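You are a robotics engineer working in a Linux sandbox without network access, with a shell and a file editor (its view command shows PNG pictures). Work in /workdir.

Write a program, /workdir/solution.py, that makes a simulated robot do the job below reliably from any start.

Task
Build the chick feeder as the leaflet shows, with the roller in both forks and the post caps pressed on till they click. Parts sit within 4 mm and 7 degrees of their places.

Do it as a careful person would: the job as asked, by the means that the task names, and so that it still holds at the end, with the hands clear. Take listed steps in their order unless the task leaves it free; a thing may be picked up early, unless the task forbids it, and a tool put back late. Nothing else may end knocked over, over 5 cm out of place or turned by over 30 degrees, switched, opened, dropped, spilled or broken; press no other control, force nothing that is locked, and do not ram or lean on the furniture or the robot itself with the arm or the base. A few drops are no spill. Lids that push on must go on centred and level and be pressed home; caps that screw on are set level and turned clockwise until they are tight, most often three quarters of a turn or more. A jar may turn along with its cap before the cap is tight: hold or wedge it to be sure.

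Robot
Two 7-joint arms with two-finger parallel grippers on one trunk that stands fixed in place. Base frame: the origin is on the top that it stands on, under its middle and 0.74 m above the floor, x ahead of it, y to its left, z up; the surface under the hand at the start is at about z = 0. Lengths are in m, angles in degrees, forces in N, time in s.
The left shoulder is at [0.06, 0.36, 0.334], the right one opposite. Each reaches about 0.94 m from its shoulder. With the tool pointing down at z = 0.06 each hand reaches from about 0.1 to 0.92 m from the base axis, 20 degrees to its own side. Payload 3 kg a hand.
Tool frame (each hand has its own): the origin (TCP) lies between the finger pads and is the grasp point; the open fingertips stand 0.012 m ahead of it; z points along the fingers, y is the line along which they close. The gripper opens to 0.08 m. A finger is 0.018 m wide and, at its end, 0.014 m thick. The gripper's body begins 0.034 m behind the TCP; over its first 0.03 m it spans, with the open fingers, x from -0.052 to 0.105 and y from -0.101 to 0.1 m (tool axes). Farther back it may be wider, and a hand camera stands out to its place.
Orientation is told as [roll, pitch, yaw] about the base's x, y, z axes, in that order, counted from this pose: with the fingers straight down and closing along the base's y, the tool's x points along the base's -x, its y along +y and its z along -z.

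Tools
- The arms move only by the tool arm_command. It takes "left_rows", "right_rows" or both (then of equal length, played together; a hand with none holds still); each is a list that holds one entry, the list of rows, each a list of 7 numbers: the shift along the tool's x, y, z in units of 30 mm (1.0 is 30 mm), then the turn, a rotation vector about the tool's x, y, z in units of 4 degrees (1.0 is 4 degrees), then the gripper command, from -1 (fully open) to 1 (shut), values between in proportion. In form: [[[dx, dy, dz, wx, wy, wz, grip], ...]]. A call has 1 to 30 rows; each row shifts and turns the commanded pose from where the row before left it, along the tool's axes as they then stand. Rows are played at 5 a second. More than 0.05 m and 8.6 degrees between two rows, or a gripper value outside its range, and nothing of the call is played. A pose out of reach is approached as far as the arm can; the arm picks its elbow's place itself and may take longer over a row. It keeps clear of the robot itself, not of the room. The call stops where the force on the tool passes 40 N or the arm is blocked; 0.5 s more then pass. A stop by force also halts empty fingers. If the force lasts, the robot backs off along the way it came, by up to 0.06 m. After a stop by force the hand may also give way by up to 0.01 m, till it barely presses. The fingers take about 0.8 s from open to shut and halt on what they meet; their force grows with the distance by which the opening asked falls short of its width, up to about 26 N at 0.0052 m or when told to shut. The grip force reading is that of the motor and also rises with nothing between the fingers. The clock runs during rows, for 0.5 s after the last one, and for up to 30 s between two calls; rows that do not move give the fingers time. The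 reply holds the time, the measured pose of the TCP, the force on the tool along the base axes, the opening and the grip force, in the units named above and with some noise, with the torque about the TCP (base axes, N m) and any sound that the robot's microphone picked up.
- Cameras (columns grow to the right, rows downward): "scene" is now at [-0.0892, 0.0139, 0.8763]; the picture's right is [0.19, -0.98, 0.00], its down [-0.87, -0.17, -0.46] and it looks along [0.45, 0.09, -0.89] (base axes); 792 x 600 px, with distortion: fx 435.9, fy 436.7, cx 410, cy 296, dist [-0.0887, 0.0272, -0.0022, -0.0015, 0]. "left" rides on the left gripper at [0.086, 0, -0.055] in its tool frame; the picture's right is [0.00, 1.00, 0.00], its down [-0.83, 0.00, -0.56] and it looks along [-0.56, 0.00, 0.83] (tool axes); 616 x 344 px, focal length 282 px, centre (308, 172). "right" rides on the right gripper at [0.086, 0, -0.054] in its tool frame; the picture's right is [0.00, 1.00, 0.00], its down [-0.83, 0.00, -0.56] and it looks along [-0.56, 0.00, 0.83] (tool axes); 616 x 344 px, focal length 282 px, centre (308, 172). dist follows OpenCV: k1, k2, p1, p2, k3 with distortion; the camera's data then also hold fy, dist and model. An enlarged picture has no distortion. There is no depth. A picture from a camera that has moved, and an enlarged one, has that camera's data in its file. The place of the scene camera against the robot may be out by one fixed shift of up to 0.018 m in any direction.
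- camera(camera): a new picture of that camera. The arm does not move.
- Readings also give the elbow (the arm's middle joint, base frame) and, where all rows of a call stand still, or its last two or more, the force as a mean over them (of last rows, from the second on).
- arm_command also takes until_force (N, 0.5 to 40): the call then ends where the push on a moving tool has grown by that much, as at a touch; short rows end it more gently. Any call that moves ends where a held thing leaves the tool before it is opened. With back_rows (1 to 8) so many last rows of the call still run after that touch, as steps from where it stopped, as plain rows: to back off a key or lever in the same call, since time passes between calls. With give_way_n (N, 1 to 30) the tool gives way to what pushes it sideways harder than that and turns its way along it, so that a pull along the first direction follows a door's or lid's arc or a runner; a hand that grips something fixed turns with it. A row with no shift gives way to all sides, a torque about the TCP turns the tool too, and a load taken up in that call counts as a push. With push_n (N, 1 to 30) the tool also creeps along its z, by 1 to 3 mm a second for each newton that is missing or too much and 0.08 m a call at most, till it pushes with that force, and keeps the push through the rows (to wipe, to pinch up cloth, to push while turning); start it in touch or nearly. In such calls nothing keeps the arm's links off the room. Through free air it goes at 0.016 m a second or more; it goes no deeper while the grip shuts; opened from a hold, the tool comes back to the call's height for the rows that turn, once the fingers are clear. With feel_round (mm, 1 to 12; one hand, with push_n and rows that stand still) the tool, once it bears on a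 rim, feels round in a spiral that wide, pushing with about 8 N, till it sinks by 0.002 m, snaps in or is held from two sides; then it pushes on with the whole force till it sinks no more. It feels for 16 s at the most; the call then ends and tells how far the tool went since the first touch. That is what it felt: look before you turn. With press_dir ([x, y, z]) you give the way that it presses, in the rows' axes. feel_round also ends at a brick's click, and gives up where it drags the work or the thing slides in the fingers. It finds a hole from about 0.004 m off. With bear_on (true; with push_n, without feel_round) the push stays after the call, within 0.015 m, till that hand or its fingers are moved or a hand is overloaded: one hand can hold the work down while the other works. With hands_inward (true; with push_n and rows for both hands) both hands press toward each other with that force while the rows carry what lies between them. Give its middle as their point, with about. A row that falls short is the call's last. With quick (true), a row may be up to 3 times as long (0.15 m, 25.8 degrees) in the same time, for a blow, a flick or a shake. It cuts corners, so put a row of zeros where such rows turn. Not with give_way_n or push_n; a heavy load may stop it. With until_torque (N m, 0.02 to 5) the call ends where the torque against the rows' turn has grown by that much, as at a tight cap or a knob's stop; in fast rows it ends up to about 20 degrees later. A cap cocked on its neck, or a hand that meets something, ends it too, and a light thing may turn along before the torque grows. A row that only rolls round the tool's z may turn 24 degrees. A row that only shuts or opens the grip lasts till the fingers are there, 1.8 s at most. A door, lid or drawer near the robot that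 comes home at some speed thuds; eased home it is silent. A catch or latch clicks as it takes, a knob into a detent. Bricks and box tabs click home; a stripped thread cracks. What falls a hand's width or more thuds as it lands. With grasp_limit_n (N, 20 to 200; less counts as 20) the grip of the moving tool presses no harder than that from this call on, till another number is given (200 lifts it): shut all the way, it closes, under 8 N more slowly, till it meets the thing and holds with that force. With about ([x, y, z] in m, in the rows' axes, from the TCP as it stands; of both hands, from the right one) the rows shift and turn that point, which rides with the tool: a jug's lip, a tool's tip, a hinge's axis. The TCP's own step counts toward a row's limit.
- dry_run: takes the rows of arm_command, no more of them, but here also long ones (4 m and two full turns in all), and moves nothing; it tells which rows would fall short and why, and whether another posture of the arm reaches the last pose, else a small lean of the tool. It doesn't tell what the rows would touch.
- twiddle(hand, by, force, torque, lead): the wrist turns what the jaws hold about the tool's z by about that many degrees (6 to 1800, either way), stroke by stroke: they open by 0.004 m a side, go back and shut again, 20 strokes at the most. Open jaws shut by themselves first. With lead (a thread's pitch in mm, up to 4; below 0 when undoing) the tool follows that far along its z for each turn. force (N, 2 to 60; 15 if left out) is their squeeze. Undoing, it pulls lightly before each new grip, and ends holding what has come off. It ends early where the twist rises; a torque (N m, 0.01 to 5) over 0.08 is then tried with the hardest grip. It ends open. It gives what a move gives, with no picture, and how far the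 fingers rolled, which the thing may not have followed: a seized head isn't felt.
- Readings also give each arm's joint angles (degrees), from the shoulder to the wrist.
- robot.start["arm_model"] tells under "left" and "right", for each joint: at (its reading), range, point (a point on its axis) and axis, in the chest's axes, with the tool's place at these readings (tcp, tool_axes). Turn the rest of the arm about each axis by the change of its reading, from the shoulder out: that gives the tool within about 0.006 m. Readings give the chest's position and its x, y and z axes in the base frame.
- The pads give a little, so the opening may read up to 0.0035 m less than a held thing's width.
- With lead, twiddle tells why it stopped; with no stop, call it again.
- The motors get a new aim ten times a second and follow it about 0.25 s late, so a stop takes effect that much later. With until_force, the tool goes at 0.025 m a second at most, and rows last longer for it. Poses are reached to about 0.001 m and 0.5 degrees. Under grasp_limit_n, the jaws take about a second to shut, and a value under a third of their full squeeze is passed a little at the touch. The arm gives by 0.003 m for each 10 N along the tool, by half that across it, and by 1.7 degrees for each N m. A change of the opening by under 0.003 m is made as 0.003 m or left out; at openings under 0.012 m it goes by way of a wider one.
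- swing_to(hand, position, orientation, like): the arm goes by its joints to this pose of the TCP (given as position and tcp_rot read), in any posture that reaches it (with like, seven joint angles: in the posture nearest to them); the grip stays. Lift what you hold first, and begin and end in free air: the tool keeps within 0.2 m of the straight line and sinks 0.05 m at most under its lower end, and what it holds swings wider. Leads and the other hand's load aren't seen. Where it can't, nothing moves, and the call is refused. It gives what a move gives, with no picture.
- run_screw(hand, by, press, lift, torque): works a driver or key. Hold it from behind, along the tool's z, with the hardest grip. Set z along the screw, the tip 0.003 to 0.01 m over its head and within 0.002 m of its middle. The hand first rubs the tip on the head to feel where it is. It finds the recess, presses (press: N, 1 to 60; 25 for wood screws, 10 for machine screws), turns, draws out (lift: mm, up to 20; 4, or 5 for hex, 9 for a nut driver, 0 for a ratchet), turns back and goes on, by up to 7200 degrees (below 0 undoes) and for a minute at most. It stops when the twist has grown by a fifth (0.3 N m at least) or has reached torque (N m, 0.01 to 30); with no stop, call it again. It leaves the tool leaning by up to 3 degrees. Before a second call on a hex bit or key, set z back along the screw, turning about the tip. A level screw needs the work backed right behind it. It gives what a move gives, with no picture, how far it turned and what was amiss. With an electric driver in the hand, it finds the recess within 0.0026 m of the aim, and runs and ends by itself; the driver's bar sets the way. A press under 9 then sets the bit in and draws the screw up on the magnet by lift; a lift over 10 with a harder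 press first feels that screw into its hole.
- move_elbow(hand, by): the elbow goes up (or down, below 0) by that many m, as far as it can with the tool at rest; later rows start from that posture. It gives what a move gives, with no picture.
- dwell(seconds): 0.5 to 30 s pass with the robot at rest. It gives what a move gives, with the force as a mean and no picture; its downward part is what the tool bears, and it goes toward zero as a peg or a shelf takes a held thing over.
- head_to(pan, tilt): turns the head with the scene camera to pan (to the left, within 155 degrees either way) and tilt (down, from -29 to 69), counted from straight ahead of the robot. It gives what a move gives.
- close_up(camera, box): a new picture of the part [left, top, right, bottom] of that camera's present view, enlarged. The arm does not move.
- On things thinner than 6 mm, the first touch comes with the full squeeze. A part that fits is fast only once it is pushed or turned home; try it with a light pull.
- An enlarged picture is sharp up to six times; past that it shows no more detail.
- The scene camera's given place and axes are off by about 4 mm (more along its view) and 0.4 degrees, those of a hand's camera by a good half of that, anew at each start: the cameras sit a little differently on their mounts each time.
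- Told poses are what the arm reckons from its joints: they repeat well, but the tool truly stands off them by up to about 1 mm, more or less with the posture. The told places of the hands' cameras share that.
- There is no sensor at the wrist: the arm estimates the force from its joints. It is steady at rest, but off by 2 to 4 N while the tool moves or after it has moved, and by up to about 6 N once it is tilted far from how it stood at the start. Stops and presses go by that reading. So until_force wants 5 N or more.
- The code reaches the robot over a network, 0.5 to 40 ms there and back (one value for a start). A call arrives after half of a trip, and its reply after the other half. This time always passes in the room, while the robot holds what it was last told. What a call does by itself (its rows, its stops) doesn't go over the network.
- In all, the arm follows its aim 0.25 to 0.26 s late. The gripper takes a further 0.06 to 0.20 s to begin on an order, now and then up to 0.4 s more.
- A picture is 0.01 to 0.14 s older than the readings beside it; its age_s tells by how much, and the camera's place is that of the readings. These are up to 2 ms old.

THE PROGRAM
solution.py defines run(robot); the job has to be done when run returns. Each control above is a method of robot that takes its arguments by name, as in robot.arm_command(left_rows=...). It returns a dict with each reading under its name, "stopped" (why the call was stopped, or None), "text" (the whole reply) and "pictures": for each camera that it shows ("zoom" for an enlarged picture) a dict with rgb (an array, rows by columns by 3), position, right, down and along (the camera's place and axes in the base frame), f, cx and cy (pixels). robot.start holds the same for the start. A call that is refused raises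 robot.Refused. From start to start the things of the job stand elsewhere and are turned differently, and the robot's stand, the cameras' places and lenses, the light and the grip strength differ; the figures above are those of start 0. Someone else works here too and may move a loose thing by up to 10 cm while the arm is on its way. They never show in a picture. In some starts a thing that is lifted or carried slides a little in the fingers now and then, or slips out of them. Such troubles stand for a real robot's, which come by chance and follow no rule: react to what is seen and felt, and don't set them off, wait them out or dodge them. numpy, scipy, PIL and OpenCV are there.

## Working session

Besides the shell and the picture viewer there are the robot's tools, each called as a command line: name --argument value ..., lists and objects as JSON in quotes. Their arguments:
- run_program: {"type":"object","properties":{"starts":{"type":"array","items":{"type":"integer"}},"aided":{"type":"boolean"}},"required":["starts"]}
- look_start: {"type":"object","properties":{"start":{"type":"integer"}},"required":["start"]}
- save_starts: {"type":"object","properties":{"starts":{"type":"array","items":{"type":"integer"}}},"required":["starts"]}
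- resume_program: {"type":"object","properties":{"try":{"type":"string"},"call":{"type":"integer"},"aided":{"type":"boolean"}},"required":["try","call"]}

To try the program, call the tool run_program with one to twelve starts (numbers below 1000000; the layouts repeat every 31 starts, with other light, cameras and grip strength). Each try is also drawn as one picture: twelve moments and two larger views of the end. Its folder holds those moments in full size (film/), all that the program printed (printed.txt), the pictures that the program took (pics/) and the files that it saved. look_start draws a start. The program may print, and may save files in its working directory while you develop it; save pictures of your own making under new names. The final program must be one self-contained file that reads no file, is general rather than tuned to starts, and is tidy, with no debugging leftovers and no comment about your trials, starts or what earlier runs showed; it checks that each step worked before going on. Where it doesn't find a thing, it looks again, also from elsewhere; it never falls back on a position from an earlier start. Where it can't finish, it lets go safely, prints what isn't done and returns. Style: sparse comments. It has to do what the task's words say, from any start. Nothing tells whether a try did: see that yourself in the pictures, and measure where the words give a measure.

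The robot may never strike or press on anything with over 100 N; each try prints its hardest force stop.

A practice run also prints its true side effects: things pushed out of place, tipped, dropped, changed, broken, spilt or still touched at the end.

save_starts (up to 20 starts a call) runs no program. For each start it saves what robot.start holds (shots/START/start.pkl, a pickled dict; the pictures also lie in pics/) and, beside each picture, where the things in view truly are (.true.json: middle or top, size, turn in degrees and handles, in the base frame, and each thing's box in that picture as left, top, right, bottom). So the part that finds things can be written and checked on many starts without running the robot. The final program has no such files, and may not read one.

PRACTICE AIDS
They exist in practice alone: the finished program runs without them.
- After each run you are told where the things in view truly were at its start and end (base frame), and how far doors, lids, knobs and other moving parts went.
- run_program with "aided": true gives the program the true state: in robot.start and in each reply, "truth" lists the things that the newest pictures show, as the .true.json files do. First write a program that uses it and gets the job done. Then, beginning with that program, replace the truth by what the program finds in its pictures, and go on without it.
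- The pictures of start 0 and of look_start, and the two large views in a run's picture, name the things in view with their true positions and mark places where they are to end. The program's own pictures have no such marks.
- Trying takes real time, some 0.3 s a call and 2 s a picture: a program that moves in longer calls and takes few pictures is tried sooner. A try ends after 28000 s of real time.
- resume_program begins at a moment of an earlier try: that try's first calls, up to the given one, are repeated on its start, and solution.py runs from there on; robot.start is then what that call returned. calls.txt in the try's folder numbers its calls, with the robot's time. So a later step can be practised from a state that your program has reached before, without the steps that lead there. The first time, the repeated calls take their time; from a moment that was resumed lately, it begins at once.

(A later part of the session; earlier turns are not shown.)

run_program --starts '[1,2,3,4,5,6,7,8,9,10]' --aided true

```text
start 1: the program ran to its end; ended at 571 s after 516 calls; force stops 0; side effects: none; picture: runs/024_start1/film.png
truly, at the start (base frame, m): feed trough middle [0.185, 0.154, 0.02], turned -118.0 degrees; wire hoop middle [0.415, -0.15, 0.052], turned -90.0 degrees; wire hoop middle [0.415, -0.194, 0.052], turned -90.0 degrees; wire hoop middle [0.415, -0.238, 0.052], turned -90.0 degrees; wire hoop middle [0.415, -0.282, 0.052], turned -90.0 degrees; wire hoop middle [0.415, -0.326, 0.052], turned -90.0 degrees; trough divider middle [0.28, -0.15, 0.033], turned -90.0 degrees; forked post middle [0.375, 0.48, 0.076], turned -90.0 degrees; trough divider middle [0.28, -0.2, 0.033], turned -90.0 degrees; forked post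 middle [0.375, 0.405, 0.076], turned -90.0 degrees; guard roller middle [0.34, 0.335, 0.017], turned 0.0 degrees; post cap middle [0.521, -0.1, 0.009], turned 137.0 degrees; post cap middle [0.182, -0.265, 0.009], turned -135.0 degrees; leaflet middle [0.671, 0.098, 0.133], turned -90.0 degrees; feeder base middle [0.385, 0.09, 0.019], turned -90.0 degrees
truly, at the end (base frame, m): feed trough middle [0.384, 0.091, 0.051], turned -90.0 degrees; wire hoop middle [0.385, -0.006, 0.064], turned -90.0 degrees; wire hoop middle [0.386, 0.042, 0.064], turned -91.0 degrees; wire hoop middle [0.386, 0.092, 0.064], turned -90.0 degrees; wire hoop middle [0.386, 0.138, 0.064], turned -90.0 degrees; wire hoop middle [0.386, 0.186, 0.064], turned -90.0 degrees; trough divider middle [0.384, 0.067, 0.063], turned -90.0 degrees; forked post middle [0.385, -0.053, 0.087], turned 90.0 degrees; trough divider middle [0.385, 0.115, 0.063], turned -90.0 degrees; forked post middle [0.385, 0.233, 0.087], turned -90.0 degrees; guard roller middle [0.385, 0.091, 0.136], turned -90.0 degrees; post cap middle [0.385, -0.053, 0.16], turned 90.0 degrees; post cap middle [0.385, 0.233, 0.16], turned -180.0 degrees

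start 2: the program ran to its end; ended at 579 s after 525 calls; force stops 0; side effects: none; picture: runs/024_start2/film.png
truly, at the start (base frame, m): feed trough middle [0.205, 0.041, 0.02], turned -70.0 degrees; wire hoop middle [0.415, -0.249, 0.052], turned -90.0 degrees; wire hoop middle [0.415, -0.293, 0.052], turned -90.0 degrees; wire hoop middle [0.415, -0.337, 0.052], turned -90.0 degrees; wire hoop middle [0.415, -0.381, 0.052], turned -90.0 degrees; wire hoop middle [0.415, -0.425, 0.052], turned -90.0 degrees; trough divider middle [0.28, -0.25, 0.033], turned -90.0 degrees; forked post middle [0.375, 0.38, 0.076], turned -90.0 degrees; trough divider middle [0.28, -0.3, 0.033], turned -90.0 degrees; forked post middle [0.375, 0.305, 0.076], turned -90.0 degrees; guard roller middle [0.285, 0.372, 0.013], turned 90.0 degrees; post cap middle [0.524, -0.202, 0.009], turned -119.0 degrees; post cap middle [0.224, -0.161, 0.009], turned -144.0 degrees; leaflet middle [0.639, 0.067, 0.133], turned -96.0 degrees; feeder base middle [0.385, -0.01, 0.019], turned -90.0 degrees
truly, at the end (base frame, m): feed trough middle [0.385, -0.01, 0.051], turned -90.0 degrees; wire hoop middle [0.385, -0.104, 0.064], turned -90.0 degrees; wire hoop middle [0.385, -0.058, 0.064], turned -90.0 degrees; wire hoop middle [0.385, -0.01, 0.064], turned -90.0 degrees; wire hoop middle [0.386, 0.086, 0.064], turned -90.0 degrees; wire hoop middle [0.386, 0.038, 0.064], turned -90.0 degrees; trough divider middle [0.385, -0.035, 0.063], turned -90.0 degrees; forked post middle [0.385, 0.133, 0.087], turned -90.0 degrees; trough divider middle [0.385, 0.014, 0.063], turned -90.0 degrees; forked post middle [0.385, -0.152, 0.087], turned -90.0 degrees; guard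 roller middle [0.386, -0.008, 0.136], turned 90.0 degrees; post cap middle [0.385, 0.133, 0.16], turned -90.0 degrees; post cap middle [0.385, -0.151, 0.16], turned -90.0 degrees

start 3: the program ran to its end; ended at 655 s after 633 calls; force stops 0; side effects: none; picture: runs/024_start3/film.png
truly, at the start (base frame, m): feed trough middle [0.117, -0.047, 0.02], turned -100.0 degrees; wire hoop middle [0.365, -0.299, 0.052], turned -90.0 degrees; wire hoop middle [0.365, -0.343, 0.052], turned -90.0 degrees; wire hoop middle [0.365, -0.387, 0.052], turned -90.0 degrees; wire hoop middle [0.365, -0.431, 0.052], turned -90.0 degrees; wire hoop middle [0.365, -0.475, 0.052], turned -90.0 degrees; trough divider middle [0.23, -0.3, 0.033], turned -90.0 degrees; forked post middle [0.325, 0.33, 0.076], turned -90.0 degrees; trough divider middle [0.23, -0.35, 0.033], turned -90.0 degrees; forked post middle [0.325, 0.255, 0.076], turned -90.0 degrees; guard roller middle [0.2, 0.185, 0.017], turned -174.0 degrees; post cap middle [0.032, -0.153, 0.009], turned 172.0 degrees; post cap middle [0.474, -0.249, 0.009], turned 128.0 degrees; leaflet middle [0.615, -0.127, 0.133], turned -90.0 degrees; feeder base middle [0.335, -0.06, 0.019], turned -90.0 degrees
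truly, at the end (base frame, m): feed trough middle [0.334, -0.061, 0.051], turned -90.0 degrees; wire hoop middle [0.335, -0.156, 0.064], turned -90.0 degrees; wire hoop middle [0.335, -0.108, 0.064], turned -90.0 degrees; wire hoop middle [0.335, -0.061, 0.064], turned 90.0 degrees; wire hoop middle [0.335, -0.012, 0.064], turned -90.0 degrees; wire hoop middle [0.335, 0.036, 0.064], turned -90.0 degrees; trough divider middle [0.335, -0.085, 0.063], turned -90.0 degrees; forked post middle [0.335, 0.084, 0.087], turned -90.0 degrees; trough divider middle [0.335, -0.036, 0.063], turned -90.0 degrees; forked post middle [0.335, -0.203, 0.087], turned -90.0 degrees; guard roller middle [0.336, -0.057, 0.136], turned 90.0 degrees; post cap middle [0.032, -0.153, 0.009], turned 172.0 degrees; post cap middle [0.335, -0.203, 0.16], turned 90.0 degrees
ame} arm")
<run_path>.Trouble: there is no clear way for the left arm

start 4: the program ran to its end; ended at 581 s after 500 calls; force stops 0; side effects: none; picture: runs/024_start4/film.png
truly, at the start (base frame, m): feed trough middle [0.121, -0.02, 0.02], turned 75.0 degrees; wire hoop middle [0.415, -0.249, 0.052], turned -90.0 degrees; wire hoop middle [0.415, -0.293, 0.052], turned -90.0 degrees; wire hoop middle [0.415, -0.337, 0.052], turned -90.0 degrees; wire hoop middle [0.415, -0.381, 0.052], turned -90.0 degrees; wire hoop middle [0.415, -0.425, 0.052], turned -90.0 degrees; trough divider middle [0.28, -0.25, 0.033], turned -90.0 degrees; forked post middle [0.375, 0.38, 0.076], turned -90.0 degrees; trough divider middle [0.28, -0.3, 0.033], turned -90.0 degrees; forked post middle [0.375, 0.305, 0.076], turned -90.0 degrees; guard roller middle [0.34, 0.235, 0.017], turned 0.0 degrees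; post cap middle [0.485, -0.083, 0.009], turned 107.0 degrees; post cap middle [0.264, -0.481, 0.009], turned 79.0 degrees; leaflet middle [0.633, -0.034, 0.133], turned -90.0 degrees; feeder base middle [0.385, -0.01, 0.019], turned -90.0 degrees
truly, at the end (base frame, m): feed trough middle [0.384, -0.009, 0.051], turned 90.0 degrees; wire hoop middle [0.386, -0.106, 0.064], turned -90.0 degrees; wire hoop middle [0.384, -0.058, 0.064], turned -91.0 degrees; wire hoop middle [0.385, -0.008, 0.064], turned -90.0 degrees; wire hoop middle [0.385, 0.086, 0.064], turned -90.0 degrees; wire hoop middle [0.385, 0.038, 0.064], turned -90.0 degrees; trough divider middle [0.384, -0.033, 0.063], turned -90.0 degrees; forked post middle [0.385, 0.133, 0.087], turned -90.0 degrees; trough divider middle [0.384, 0.014, 0.063], turned -90.0 degrees; forked post middle [0.385, -0.153, 0.087], turned -90.0 degrees; guard roller middle [0.385, -0.01, 0.136], turned -90.0 degrees; post cap middle [0.385, -0.153, 0.16], turned 179.0 degrees; post cap middle [0.264, -0.481, 0.009], turned 79.0 degrees
can be taken")
<run_path>.Trouble: no cap was found that can be taken

start 5: the program ran to its end; ended at 1087 s after 792 calls; force stops 0; side effects: none; picture: runs/024_start5/film.png
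truly, at the start (base frame, m): feed trough middle [0.136, 0.05, 0.02], turned -66.0 degrees; wire hoop middle [0.365, -0.249, 0.052], turned -90.0 degrees; wire hoop middle [0.365, -0.293, 0.052], turned -90.0 degrees; wire hoop middle [0.365, -0.337, 0.052], turned -90.0 degrees; wire hoop middle [0.365, -0.381, 0.052], turned -90.0 degrees; wire hoop middle [0.365, -0.425, 0.052], turned -90.0 degrees; trough divider middle [0.23, -0.25, 0.033], turned -90.0 degrees; forked post middle [0.325, 0.38, 0.076], turned -90.0 degrees; trough divider middle [0.23, -0.3, 0.033], turned -90.0 degrees; forked post middle [0.325, 0.305, 0.076], turned -90.0 degrees; guard roller middle [0.29, 0.235, 0.017], turned 0.0 degrees; post cap middle [0.173, -0.188, 0.009], turned -108.0 degrees; leaflet middle [0.555, -0.045, 0.133], turned -83.0 degrees; feeder base middle [0.335, -0.01, 0.019], turned -90.0 degrees
truly, at the end (base frame, m): feed trough middle [0.334, -0.009, 0.051], turned -90.0 degrees; wire hoop middle [0.188, -0.102, 0.003], turned 151.0 degrees; wire hoop middle [0.335, 0.039, 0.064], turned -90.0 degrees; wire hoop middle [0.335, -0.01, 0.064], turned -90.0 degrees; forked post middle [0.325, 0.38, 0.076], turned -90.0 degrees; trough divider middle [0.334, 0.015, 0.063], turned -90.0 degrees; forked post middle [0.325, 0.305, 0.076], turned -90.0 degrees; guard roller middle [0.29, 0.235, 0.017], turned 0.0 degrees; post cap middle [0.198, -0.386, 0.009], turned -67.0 degrees; post cap middle [0.173, -0.188, 0.009], turned -108.0 degrees; feeder base middle [0.335, -0.01, 0.019], turned -90.0 degrees; leaflet middle [0.555, -0.045, 0.133], turned -83.0 degrees
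an be taken")
<run_path>.Trouble: no hoop was found that can be taken

start 6: the program ran to its end; ended at 874 s after 511 calls; force stops 0; side effects: none; picture: runs/024_start6/film.png
truly, at the start (base frame, m): feed trough middle [0.165, -0.14, 0.02], turned -104.0 degrees; wire hoop middle [0.415, -0.449, 0.052], turned -90.0 degrees; wire hoop middle [0.415, -0.493, 0.052], turned -90.0 degrees; wire hoop middle [0.415, -0.537, 0.052], turned -90.0 degrees; wire hoop middle [0.415, -0.581, 0.052], turned -90.0 degrees; wire hoop middle [0.415, -0.625, 0.052], turned -90.0 degrees; trough divider middle [0.28, -0.45, 0.033], turned -90.0 degrees; forked post middle [0.375, 0.18, 0.076], turned -90.0 degrees; trough divider middle [0.28, -0.5, 0.033], turned -90.0 degrees; forked post middle [0.375, 0.105, 0.076], turned -90.0 degrees; guard roller middle [0.34, 0.035, 0.017], turned 0.0 degrees; post cap middle [0.225, -0.343, 0.009], turned -175.0 degrees; leaflet middle [0.638, -0.244, 0.133], turned -82.0 degrees; feeder base middle [0.385, -0.21, 0.019], turned -90.0 degrees
truly, at the end (base frame, m): feed trough middle [0.385, -0.211, 0.051], turned -90.0 degrees; wire hoop middle [0.415, -0.449, 0.052], turned -90.0 degrees; wire hoop middle [0.415, -0.493, 0.052], turned -90.0 degrees; wire hoop middle [0.415, -0.537, 0.052], turned -90.0 degrees; wire hoop middle [0.415, -0.581, 0.052], turned -90.0 degrees; wire hoop middle [0.415, -0.625, 0.052], turned -90.0 degrees; trough divider middle [0.386, -0.235, 0.063], turned -90.0 degrees; forked post middle [0.375, 0.18, 0.076], turned -90.0 degrees; trough divider middle [0.574, -0.613, 0.003], turned 150.0 degrees; forked post middle [0.375, 0.105, 0.076], turned -90.0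 degrees; guard roller middle [0.34, 0.035, 0.017], turned 0.0 degrees; post cap middle [0.246, -0.295, 0.009], turned -178.0 degrees; feeder base middle [0.385, -0.21, 0.019], turned -90.0 degrees; leaflet middle [0.638, -0.244, 0.133], turned -82.0 degrees
e.name} has been moved")
<run_path>.Moved: the divider has been moved

start 7: the program ran to its end; ended at 442 s after 403 calls; force stops 0; side effects: none; picture: runs/024_start7/film.png
truly, at the start (base frame, m): feed trough middle [0.178, 0.058, 0.02], turned 122.0 degrees; wire hoop middle [0.415, -0.099, 0.052], turned -90.0 degrees; wire hoop middle [0.415, -0.143, 0.052], turned -90.0 degrees; wire hoop middle [0.415, -0.187, 0.052], turned -90.0 degrees; wire hoop middle [0.415, -0.231, 0.052], turned -90.0 degrees; wire hoop middle [0.415, -0.275, 0.052], turned -90.0 degrees; trough divider middle [0.28, -0.1, 0.033], turned -90.0 degrees; forked post middle [0.375, 0.53, 0.076], turned -90.0 degrees; trough divider middle [0.28, -0.15, 0.033], turned -90.0 degrees; forked post middle [0.375, 0.455, 0.076], turned -90.0 degrees; guard roller middle [0.34, 0.385, 0.017], turned 0.0 degrees; post cap middle [0.37, -0.315, 0.009], turned 107.0 degrees; post cap middle [0.198, -0.213, 0.009], turned 4.0 degrees; leaflet middle [0.595, 0.062, 0.133], turned -86.0 degrees; feeder base middle [0.385, 0.14, 0.019], turned -90.0 degrees
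truly, at the end (base frame, m): feed trough middle [0.384, 0.141, 0.051], turned 90.0 degrees; wire hoop middle [0.385, 0.14, 0.064], turned -89.0 degrees; wire hoop middle [0.385, 0.042, 0.064], turned -90.0 degrees; wire hoop middle [0.384, 0.093, 0.064], turned -90.0 degrees; wire hoop middle [0.385, 0.186, 0.064], turned -90.0 degrees; wire hoop middle [0.385, 0.236, 0.064], turned -89.0 degrees; trough divider middle [0.384, 0.116, 0.063], turned -90.0 degrees; forked post middle [0.386, -0.003, 0.087], turned 90.0 degrees; trough divider middle [0.384, 0.165, 0.063], turned -90.0 degrees; forked post middle [0.384, 0.283, 0.087], turned -90.0 degrees; guard roller middle [0.34, 0.385, 0.017], turned 0.0 degrees; post cap middle [0.37, -0.315, 0.009], turned 107.0 degrees; post cap middle [0.198, -0.213, 0.009], turned 4.0 degrees
ame} arm")
<run_path>.Trouble: there is no clear way for the left arm

start 8: the program ran to its end; ended at 841 s after 671 calls; force stops 0; side effects: none; picture: runs/024_start8/film.png
truly, at the start (base frame, m): feed trough middle [0.187, 0.125, 0.02], turned -119.0 degrees; wire hoop middle [0.415, -0.15, 0.052], turned -90.0 degrees; wire hoop middle [0.415, -0.194, 0.052], turned -90.0 degrees; wire hoop middle [0.415, -0.238, 0.052], turned -90.0 degrees; wire hoop middle [0.415, -0.282, 0.052], turned -90.0 degrees; wire hoop middle [0.415, -0.326, 0.052], turned -90.0 degrees; trough divider middle [0.28, -0.15, 0.033], turned -90.0 degrees; forked post middle [0.375, 0.48, 0.076], turned -90.0 degrees; trough divider middle [0.28, -0.2, 0.033], turned -90.0 degrees; forked post middle [0.375, 0.405, 0.076], turned -90.0 degrees; guard roller middle [0.525, 0.197, 0.013], turned -82.0 degrees; post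 cap middle [0.62, -0.265, 0.009], turned 53.0 degrees; post cap middle [0.263, -0.417, 0.009], turned 110.0 degrees; leaflet middle [0.676, 0.087, 0.133], turned -90.0 degrees; feeder base middle [0.385, 0.09, 0.019], turned -90.0 degrees
truly, at the end (base frame, m): feed trough middle [0.384, 0.09, 0.051], turned -90.0 degrees; wire hoop middle [0.385, 0.042, 0.064], turned -90.0 degrees; wire hoop middle [0.385, -0.006, 0.064], turned -90.0 degrees; wire hoop middle [0.385, 0.089, 0.064], turned -90.0 degrees; wire hoop middle [0.229, 0.013, 0.003], turned -31.0 degrees; wire hoop middle [0.385, 0.138, 0.064], turned -90.0 degrees; trough divider middle [0.384, 0.066, 0.063], turned -90.0 degrees; forked post middle [0.375, 0.48, 0.076], turned -90.0 degrees; trough divider middle [0.384, 0.115, 0.063], turned -90.0 degrees; forked post middle [0.375, 0.405, 0.076], turned -90.0 degrees; guard roller middle [0.71, 0.44, 0.013], turned -52.0 degrees; post cap middle [0.62, -0.265, 0.009], turned 53.0 degrees; post cap middle [0.263, -0.417, 0.009], turned 110.0 degrees; feeder base middle [0.385, 0.09, 0.019], turned -90.0 degrees; leaflet middle [0.676, 0.087, 0.133], turned -90.0 degrees
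an be taken")
<run_path>.Trouble: no hoop was found that can be taken

start 9: the program ran to its end; ended at 625 s after 558 calls; force stops 0; side effects: none; picture: runs/024_start9/film.png
truly, at the start (base frame, m): feed trough middle [0.172, 0.001, 0.02], turned 102.0 degrees; wire hoop middle [0.415, -0.199, 0.052], turned -90.0 degrees; wire hoop middle [0.415, -0.243, 0.052], turned -90.0 degrees; wire hoop middle [0.415, -0.287, 0.052], turned -90.0 degrees; wire hoop middle [0.415, -0.331, 0.052], turned -90.0 degrees; wire hoop middle [0.415, -0.375, 0.052], turned -90.0 degrees; trough divider middle [0.28, -0.2, 0.033], turned -90.0 degrees; forked post middle [0.375, 0.43, 0.076], turned -90.0 degrees; trough divider middle [0.28, -0.25, 0.033], turned -90.0 degrees; forked post middle [0.375, 0.355, 0.076], turned -90.0 degrees; guard roller middle [0.34, 0.285, 0.017], turned 0.0 degrees; post cap middle [0.064, -0.072, 0.009], turned 33.0 degrees; leaflet middle [0.653, -0.063, 0.133], turned -97.0 degrees; feeder base middle [0.385, 0.04, 0.019], turned -90.0 degrees
truly, at the end (base frame, m): feed trough middle [0.384, 0.039, 0.051], turned 90.0 degrees; wire hoop middle [0.385, -0.006, 0.064], turned -90.0 degrees; wire hoop middle [0.385, -0.056, 0.064], turned -90.0 degrees; wire hoop middle [0.385, 0.04, 0.064], turned -90.0 degrees; wire hoop middle [0.385, 0.088, 0.064], turned -90.0 degrees; wire hoop middle [0.385, 0.138, 0.064], turned -90.0 degrees; trough divider middle [0.383, 0.015, 0.063], turned -90.0 degrees; forked post middle [0.385, 0.183, 0.087], turned -90.0 degrees; trough divider middle [0.384, 0.063, 0.063], turned -90.0 degrees; forked post middle [0.385, -0.103, 0.087], turned -90.0 degrees; guard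 roller middle [0.385, 0.042, 0.136], turned -90.0 degrees; post cap middle [0.385, -0.103, 0.16], turned 0.0 degrees; post cap middle [0.245, -0.428, 0.009], turned -100.0 degrees
can be taken")
<run_path>.Trouble: no cap was found that can be taken

start 10: the program ran to its end; ended at 763 s after 629 calls; force stops 0; side effects: none; picture: runs/024_start10/film.png
truly, at the start (base frame, m): feed trough middle [0.22, 0.02, 0.02], turned 98.0 degrees; wire hoop middle [0.415, -0.15, 0.052], turned -90.0 degrees; wire hoop middle [0.415, -0.194, 0.052], turned -90.0 degrees; wire hoop middle [0.415, -0.238, 0.052], turned -90.0 degrees; wire hoop middle [0.415, -0.282, 0.052], turned -90.0 degrees; wire hoop middle [0.415, -0.326, 0.052], turned -90.0 degrees; trough divider middle [0.28, -0.15, 0.033], turned -90.0 degrees; forked post middle [0.375, 0.48, 0.076], turned -90.0 degrees; trough divider middle [0.28, -0.2, 0.033], turned -90.0 degrees; forked post middle [0.375, 0.405, 0.076], turned -90.0 degrees; guard roller middle [0.34, 0.335, 0.017], turned 0.0 degrees; post cap middle [0.432, -0.395, 0.009], turned -67.0 degrees; post cap middle [0.143, -0.221, 0.009], turned 146.0 degrees; leaflet middle [0.652, 0.006, 0.133], turned -81.0 degrees; feeder base middle [0.385, 0.09, 0.019], turned -90.0 degrees
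truly, at the end (base frame, m): feed trough middle [0.384, 0.091, 0.051], turned 90.0 degrees; wire hoop middle [0.385, -0.007, 0.064], turned -90.0 degrees; wire hoop middle [0.386, 0.042, 0.064], turned -90.0 degrees; wire hoop middle [0.385, 0.088, 0.064], turned -90.0 degrees; wire hoop middle [0.231, 0.014, 0.003], turned -30.0 degrees; wire hoop middle [0.385, 0.138, 0.064], turned -90.0 degrees; trough divider middle [0.385, 0.067, 0.063], turned -90.0 degrees; forked post middle [0.375, 0.48, 0.076], turned -90.0 degrees; trough divider middle [0.384, 0.114, 0.063], turned -90.0 degrees; forked post middle [0.375, 0.405, 0.076], turned -90.0 degrees; guard roller middle [0.34, 0.335, 0.017], turned 0.0 degrees; post cap middle [0.432, -0.395, 0.009], turned -67.0 degrees; post cap middle [0.143, -0.221, 0.009], turned 146.0 degrees; feeder base middle [0.385, 0.09, 0.019], turned -90.0 degrees; leaflet middle [0.652, 0.006, 0.133], turned -81.0 degrees
hape.name} has been moved")
<run_path>.Moved: the hoop has been moved
```

```bash
cd /workdir; cat dev/s.sh; dev/s.sh 024 | head -150; wc -l src/*.py
```

```text
#!/bin/sh
# s.sh RUNPREFIX : short summary of each log of that call
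for d in /workdir/runs/$1*/; do echo "== $(basename $d) built $(grep -c BUILT $d/log.txt) snaps $(grep -c snap $d/log.txt) $(tail -1 $d/log.txt)"; grep -E "!!|REFUSED|FETCH|fetched|Error|enter [1-9]|enter . False|thud|missing \['" $d/log.txt | sed 's/^ *//' | cut -c1-${W:-110} | uniq -c | sed 's/^ *1 / /' | head -${N:-10}; done
== 024_start1 built 13 snaps 2 END t=571 calls 516 real 650 cpu 49
 enter 1 True -38.0
 !! Moved the roller has been moved
== 024_start10 built 7 snaps 0 END t=763 calls 629 real 774 cpu 99
 enter 1 True -5.6
 enter 0 False 0.9
 enter 1 False 1.3
 enter 2 False 1.2
 enter 3 False 1.1
 enter 4 False 1.3
 enter 5 False 0.3
 enter 6 False 1.1
 enter 7 False 1.1
 !! Trouble the hoop does not go in
== 024_start2 built 13 snaps 2 END t=579 calls 525 real 644 cpu 48
 !! Moved the hoop has been moved
 enter 0 False 1.5
 enter 1 False -0.5
 enter 2 True -6.8
== 024_start3 built 12 snaps 1 END t=655 calls 633 real 769 cpu 89
 !! Moved the trough lies otherwise than it seemed
 enter 0 False -0.9
 enter 1 True -6.3
 enter 1 False -0.2
 enter 2 False -2.7
 enter 3 False -1.3
 enter 4 False -1.3
 enter 5 True -5.4
 enter 1 True -6.1
      3 !! Trouble the fingers met something beside the roller
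== 024_start4 built 12 snaps 1 END t=544 calls 500 real 699 cpu 96
 FETCH cap [491.7 -83.7 -0.5][-0.0 0.0 -72.4]
 fetched True [590.0 -440.0 0.3][0.0 -0.3 -72.3]
 enter 0 False -1.6
 enter 1 True -5.4
 !! Moved the cap lies otherwise than it seemed
 FETCH cap [263.5 -481.5 -1.9][0.0 0.1 -100.7]
 fetched False [263.5 -481.5 -1.9][0.0 0.1 -100.7]
 !! Trouble no cap was found that can be taken
 FETCH cap [263.5 -481.5 -1.9][0.0 0.1 -100.7]
 fetched False [263.5 -481.5 -1.9][0.0 0.1 -100.7]
== 024_start5 built 7 snaps 0 END t=1087 calls 792 real 1012 cpu 129
 enter 0 False -1.6
 enter 1 True -3.6
 enter 2 True -5.5
 enter 0 False -0.7
 enter 1 False -0.6
 enter 2 False -0.8
 enter 3 False -0.8
 enter 4 False -1.4
 enter 5 False -1.6
 enter 6 False -1.2
== 024_start6 built 2 snaps 0 END t=874 calls 511 real 864 cpu 212
 FETCH cap [224.8 -342.2 -0.4][0.0 -0.0 -174.6]
 !! Moved the cap has been moved
 FETCH cap [89.0 -563.5 -0.9][-0.0 -0.0 -55.2]
 !! Moved the cap lies otherwise than it seemed
 FETCH cap [88.9 -562.1 -2.3][-0.1 -0.2 -56.7]
 fetched False [88.9 -562.1 -2.3][-0.1 -0.2 -56.7]
 FETCH cap [88.9 -562.1 -2.3][-0.1 -0.2 -56.7]
 fetched False [88.9 -562.1 -2.3][-0.1 -0.2 -56.7]
      2 !! Trouble the divider cannot be brought to its place
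 FETCH cap [88.9 -562.1 -2.3][-0.1 -0.2 -56.7]
== 024_start7 built 10 snaps 0 END t=442 calls 403 real 540 cpu 60
 enter 0 False -1.3
 enter 1 True -5.8
      4 !! Trouble there is no clear way for the right arm
 !! Trouble there is no clear way for the left arm
== 024_start8 built 7 snaps 0 END t=840 calls 671 real 865 cpu 104
 FETCH roller [527.6 198.0 16.3][-0.0 0.0 -81.8]
 fetched True [710.4 440.4 13.7][-0.1 -0.2 -51.6]
 enter 1 True -6.3
 enter 1 False 1.6
 enter 2 False 1.6
 enter 3 False 1.6
 enter 4 False 1.5
 enter 5 False 1.5
 enter 6 False 1.5
 enter 7 False 1.1
== 024_start9 built 12 snaps 1 END t=607 calls 558 real 733 cpu 99
 FETCH cap [64.7 -71.2 -0.4][-0.1 -0.0 122.7]
 !! Trouble the cap was not gripped well
 FETCH cap [64.0 -71.6 -1.0][-0.0 0.1 122.7]
 !! Moved the cap has been moved
 enter 0 False 1.5
 enter 1 True -6.5
 !! Trouble there is no clear way for the left arm
 #460 REFUSED swing_to {'hand': 'left', 'position': [0.15438520806040562, -0.04548968887933169, 0.3071801546503
 !! Trouble the left arm cannot swing there: it found no way there; nothing moved
 !! Moved the cap lies otherwise than it seemed
   93 src/a_head.py
  194 src/b_shapes.py
  235 src/c_vision.py
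  129 src/d_find.py
  147 src/e_kin.py
  174 src/f_rig.py
  268 src/g_plan.py
  512 src/h_job.py
 1752 total
```

```bash
cd /workdir; cat src/a_head.py src/b_shapes.py
```

```text
"""Builds the chick feeder: trough, dividers, hoops, posts, roller, caps.

Poses are 4x4 matrices in the base frame. Parts are found by colour, located by fitting
their edges to pictures, and measured again in the fingers just before they go in.
"""
import copy
import itertools
from collections import namedtuple

import cv2
import numpy as np
from scipy.linalg import block_diag
from scipy.spatial.distance import cdist
from scipy.spatial.transform import Rotation

MM = 0.001
DEG = np.pi / 180
HANDS = ("left", "right")
UP = np.array([0.0, 0.0, 1.0])


class Trouble(Exception):
    """A step did not work out."""


# ---------------------------------------------------------------- poses

def pose(position=(0, 0, 0), rotation=None):
    T = np.eye(4)
    T[:3, 3] = position
    if rotation is not None:
        T[:3, :3] = rotation
    return T


def turn(vector):
    return Rotation.from_rotvec(vector).as_matrix()


def spin(x=0.0, y=0.0, z=0.0):
    return pose(rotation=Rotation.from_euler("xyz", [x, y, z], degrees=True).as_matrix())


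def shift(x=0.0, y=0.0, z=0.0):
    return pose((x, y, z))


def inverse(T):
    return pose(-T[:3, :3].T @ T[:3, 3], T[:3, :3].T)


def carry(T, points):
    return np.asarray(points, float) @ T[:3, :3].T + T[:3, 3]


def nudged(T, delta):
    """T shifted by delta[:3] and turned about its own origin by delta[3:], in base axes."""
    return pose(T[:3, 3] + delta[:3], turn(delta[3:]) @ T[:3, :3])


def offset(A, B):
    """The nudge that takes A to B."""
    return np.r_[B[:3, 3] - A[:3, 3], Rotation.from_matrix(B[:3, :3] @ A[:3, :3].T).as_rotvec()]


def apart(A, B):
    """Distance in m and angle in degrees between two poses."""
    d = offset(A, B)
    return np.linalg.norm(d[:3]), np.linalg.norm(d[3:]) / DEG


def unit(v):
    v = np.asarray(v, float)
    return v / np.maximum(np.linalg.norm(v, axis=-1, keepdims=True), 1e-12)


def spread(mm, degrees, axes=None):
    """Covariance of a pose from its standard deviations along and about the given axes."""
    C = np.diag(np.r_[np.broadcast_to(mm, 3) * MM, np.broadcast_to(degrees, 3) * DEG] ** 2)
    if axes is None:
        return C
    A = np.kron(np.eye(2), axes[:3, :3])
    return A @ C @ A.T


def lever(arm):
    """Takes a nudge about one point to the same motion about the point that lies arm from it."""
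    A = np.eye(6)
    A[:3, 3:] = np.cross(np.eye(3), arm).T
    return A


POINTING_DOWN = spin(y=180)


# ---------------------------------------------------------------- shapes

def box(x, y, z):
    """A box from its extents in mm; one number stands for plus and minus that much."""
    span = np.array([(-e, e) if np.isscalar(e) else sorted(e) for e in (x, y, z)], float) * MM
    return span.mean(1), (span[:, 1] - span[:, 0]) / 2


def grid(x, y, z):
    """Points in m from coordinates in mm."""
    return np.array(list(itertools.product(*(np.atleast_1d(e) for e in (x, y, z))))) * MM


def box_edges(solid):
    middle, half = solid
    corners = [np.array(s) for s in itertools.product((-1, 1), repeat=3)]
    return [(middle + half * a, middle + half * b)
            for a, b in itertools.combinations(corners, 2) if np.abs(a - b).sum() == 2]


def outline(points, closed=True):
    points = np.array(points, float) * MM
    return list(zip(points, np.roll(points, -1, 0)))[:None if closed else -1]


def rectangle(x, y, z, at=0.0):
    return outline([(at + a * x, b * y, z) for a, b in ((-1, -1), (1, -1), (1, 1), (-1, 1))])


def circle(x, y, z, radius):
    angles = np.arange(10) * np.pi / 5
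    radius /= np.cos(np.pi / 10)
    return outline([(x + radius * np.cos(a), y + radius * np.sin(a), z) for a in angles])


def along(a, b, step, margin=0.0):
    length = np.linalg.norm(b - a)
    count = max(1, int(round(length / step)))
    margin = min(margin / length, 0.3)
    return a + np.outer(margin + (1 - 2 * margin) * (np.arange(count) + 0.5) / count, b - a)


class Shape:
    """A part as boxes and round rods, with the sharp edges and the rounded rims that show in a picture."""

    def __init__(self, name, boxes=(), rods=(), edges=(), rims=(), twins=(), step=4 * MM):
        self.name, self.boxes, self.rods = name, list(boxes), list(rods)
        self.twins = [np.eye(4)] + list(twins)
        lines = [(a, b, 0.0) for a, b in edges] + [(a, b, s * r) for a, b, r in [*rods, *rims] for s in (-1, 1)]
        spots = [along(a, b, step, 0.5 * MM + abs(r) / 2) for a, b, r in lines]
        self.line = np.concatenate([[i] * len(s) for i, s in enumerate(spots)] or [[]]).astype(int)
        self.spots = np.vstack(spots or [np.zeros((0, 3))])
        self.tangent = np.array([unit(b - a) for a, b, _ in lines]).reshape(-1, 3)[self.line]
        self.radius = np.array([r for _, _, r in lines])[self.line]
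        self.run = np.array([np.linalg.norm(b - a) / len(s) for (a, b, _), s in zip(lines, spots)])[self.line]

        self.blocks = [(pose(middle), half) for middle, half in self.boxes]
        for a, b, r in self.rods:
            x = unit(b - a)
            y = unit(np.cross(np.eye(3)[np.argmin(np.abs(x))], x))
            frame = pose((a + b) / 2, np.column_stack([x, y, np.cross(x, y)]))
            self.blocks.append((frame, np.array([np.linalg.norm(b - a) / 2, r, r])))
        signs = np.array(list(itertools.product((-1, 1), repeat=3)))
        self.corners = np.vstack([carry(frame, signs * half) for frame, half in self.blocks])
        self.middle = (self.corners.min(0) + self.corners.max(0)) / 2
        self.half = np.ptp(self.corners, axis=0) / 2


HOOP_AT = np.arange(-2, 3) * 48.0
HOOP_SPAN = 41.0
DIVIDER_AT = (-24.0, 24.0)
POST_AT = (-143.0, 143.0)
BASE_HEIGHT = 38 * MM
HALF_TURN = [spin(z=180)]


def base_shape():
    """Origin in the middle of the top face, x along the board."""
    edges = rectangle(170, 60, 0) + rectangle(120.8, 28.8, 0)
    for x in POST_AT:
        edges += rectangle(13.4, 13.4, 0, at=x)
    for x, y in itertools.product(HOOP_AT, (-HOOP_SPAN, HOOP_SPAN)):
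        edges += circle(x, y, 0, 3.0)
    return Shape("base", [box(170, 60, (-38, 0))], edges=edges, twins=HALF_TURN, step=6 * MM)


def trough_shape():
    """Origin in the middle of the underside, x along it."""
    boxes = [box(120, 28, (0, 2))]
    edges = box_edges(box(120, 28, (0, 40))) + rectangle(117.8, 25.8, 40)
    for s in (-1, 1):
        boxes += [box(120, (25.8 * s, 28 * s), (0, 40)), box((117.8 * s, 120 * s), 28, (0, 40))]
        for x, k in itertools.product(DIVIDER_AT, (-1, 1)):
            rib = [(3.25, 25.8), (3.25, 21.3), (5.5, 21.3), (5.5, 25.8)]
            edges += outline([(x + k * a, s * b, 38.2) for a, b in rib], closed=False)
    return Shape("trough", boxes, edges=edges, twins=HALF_TURN, step=5 * MM)


def divider_shape():
    """Origin in the middle of the lower edge, x through the plate."""
    plate = box(2.5, 25, (0, 58))
    over = shift(z=58 * MM) @ spin(x=180)
    return Shape("divider", [plate], edges=box_edges(plate), twins=HALF_TURN + [over, over @ spin(z=180)],
                 step=2.5 * MM)


def hoop_shape():
    """Origin between the tips of the legs, y from leg to leg."""
    half = [(0, HOOP_SPAN, 2.5), (0, HOOP_SPAN, 73.2), (0, 21.2, 92.7)]
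    path = [(x, -y, z) for x, y, z in half] + half[::-1]
    rods = [(a, b, 2.42 * MM) for a, b in outline(path, closed=False)]
    rims = [(*grid((-1, 1), y, z), 2.42 * MM) for _, y, z in path]
    return Shape("hoop", rods=rods, rims=rims, twins=HALF_TURN, step=3 * MM)


def post_shape():
    """Origin in the middle of the foot, x along the slot of the fork."""
    slot, root = 4.0, 119.0
    boxes = [box(13, 13, (0, root))] + [box(13, (slot * s, 13 * s), (root, 145)) for s in (-1, 1)]
    face = [(-13, 0), (13, 0), (13, 145), (slot, 145), (slot, root), (-slot, root), (-slot, 145), (-13, 145)]
    edges = [e for x in (-13, 13) for e in outline([(x, y, z) for y, z in face])]
    edges += [e for y, z in face for e in outline([(-13, y, z), (13, y, z)], closed=False)]
    return Shape("post", boxes, edges=edges, twins=HALF_TURN, step=3 * MM)


def roller_shape():
    """Origin in the middle, x along the axle."""
    rods = [(*grid(ends, 0, 0), radius * MM) for ends, radius in (((-128.5, 128.5), 13), ((-153, -128.5), 3), ((128.5, 153), 3))]
    rims = [(a[::-1], b[::-1], rounding * MM) for x, radius, rounding in ((127.5, 11.8, 1.0), (152.5, 2.4, 0.5))
            for side in (-1, 1) for a, b in circle(0, 0, side * x, radius)]
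    return Shape("roller", rods=rods, rims=rims, twins=HALF_TURN)


def cap_shape():
    """Origin in the middle of the open underside."""
    lid = box(17, 17, (0, 18))
    return Shape("cap", [lid], edges=box_edges(lid), twins=[spin(z=a) for a in (90, 180, 270)], step=2 * MM)


def leaflet_shape():
    """The printed side: origin in the middle of its lower edge, z up the sheet, x into it."""
    face = outline([(0, -210, 0), (0, 210, 0), (0, 210, 303), (0, -210, 303)])
    return Shape("leaflet", [box((0, 2), 210, (0, 303))], edges=face, step=10 * MM)


BASE, TROUGH, DIVIDER, HOOP = base_shape(), trough_shape(), divider_shape(), hoop_shape()
POST, ROLLER, CAP, LEAFLET = post_shape(), roller_shape(), cap_shape(), leaflet_shape()


class Solids:
    """Boxes in the room, for lines of sight and for clearance."""

    def __init__(self, placed=()):
        blocks = [(T @ frame, half) for shape, T in placed for frame, half in shape.blocks]
        self.axes = np.array([T[:3, :3] for T, _ in blocks]).reshape(-1, 3, 3)
        self.middle = np.array([T[:3, 3] for T, _ in blocks]).reshape(-1, 3)
        self.half = np.array([half for _, half in blocks]).reshape(-1, 3)

    def local(self, points):
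        return (points[None] - self.middle[:, None]) @ self.axes

    def hide(self, eye, points, grow=0.0):
        """Which of the points cannot be seen from the eye."""
        start = self.local(eye[None])
        way = self.local(points) - start
        way[np.abs(way) < 1e-9] = 1e-9
        half = self.half[:, None] + grow
        near, far = (-half - start) / way, (half - start) / way
        enter, leave = np.minimum(near, far).max(2), np.maximum(near, far).min(2)
        return ((enter < leave) & (enter < 1) & (leave > 0)).any(0)

    def distance(self, points):
        """From each point to the nearest box; below zero inside one."""
        if not len(self.half):
            return np.full(len(points), 1.0)
        beyond = np.abs(self.local(points)) - self.half[:, None]
        return (np.linalg.norm(np.maximum(beyond, 0), axis=2) + np.minimum(beyond.max(2), 0)).min(0)

    def gap(self, other):
        """A lower bound of the distance between two sets of boxes."""
        between = other.middle[None] - self.middle[:, None]
        reach = np.linalg.norm(self.half, axis=1)[:, None] + np.linalg.norm(other.half, axis=1)
        rough = np.linalg.norm(between, axis=2) - reach
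        i, j = np.nonzero(rough < 0.06)
        if not len(i):
            return 0.06
        A, B = self.axes[i].transpose(0, 2, 1), other.axes[j].transpose(0, 2, 1)
        crossed = unit(np.cross(A[:, :, None], B[:, None]).reshape(-1, 9, 3) + 1e-9)
        ways = np.concatenate([A, B, crossed], 1)
        gaps = (np.abs(ways @ between[i, j, :, None]) - np.abs(ways @ self.axes[i]) @ self.half[i, :, None]
                - np.abs(ways @ other.axes[j]) @ other.half[j, :, None])
        return min(gaps.max(1).min(), 0.06)
```

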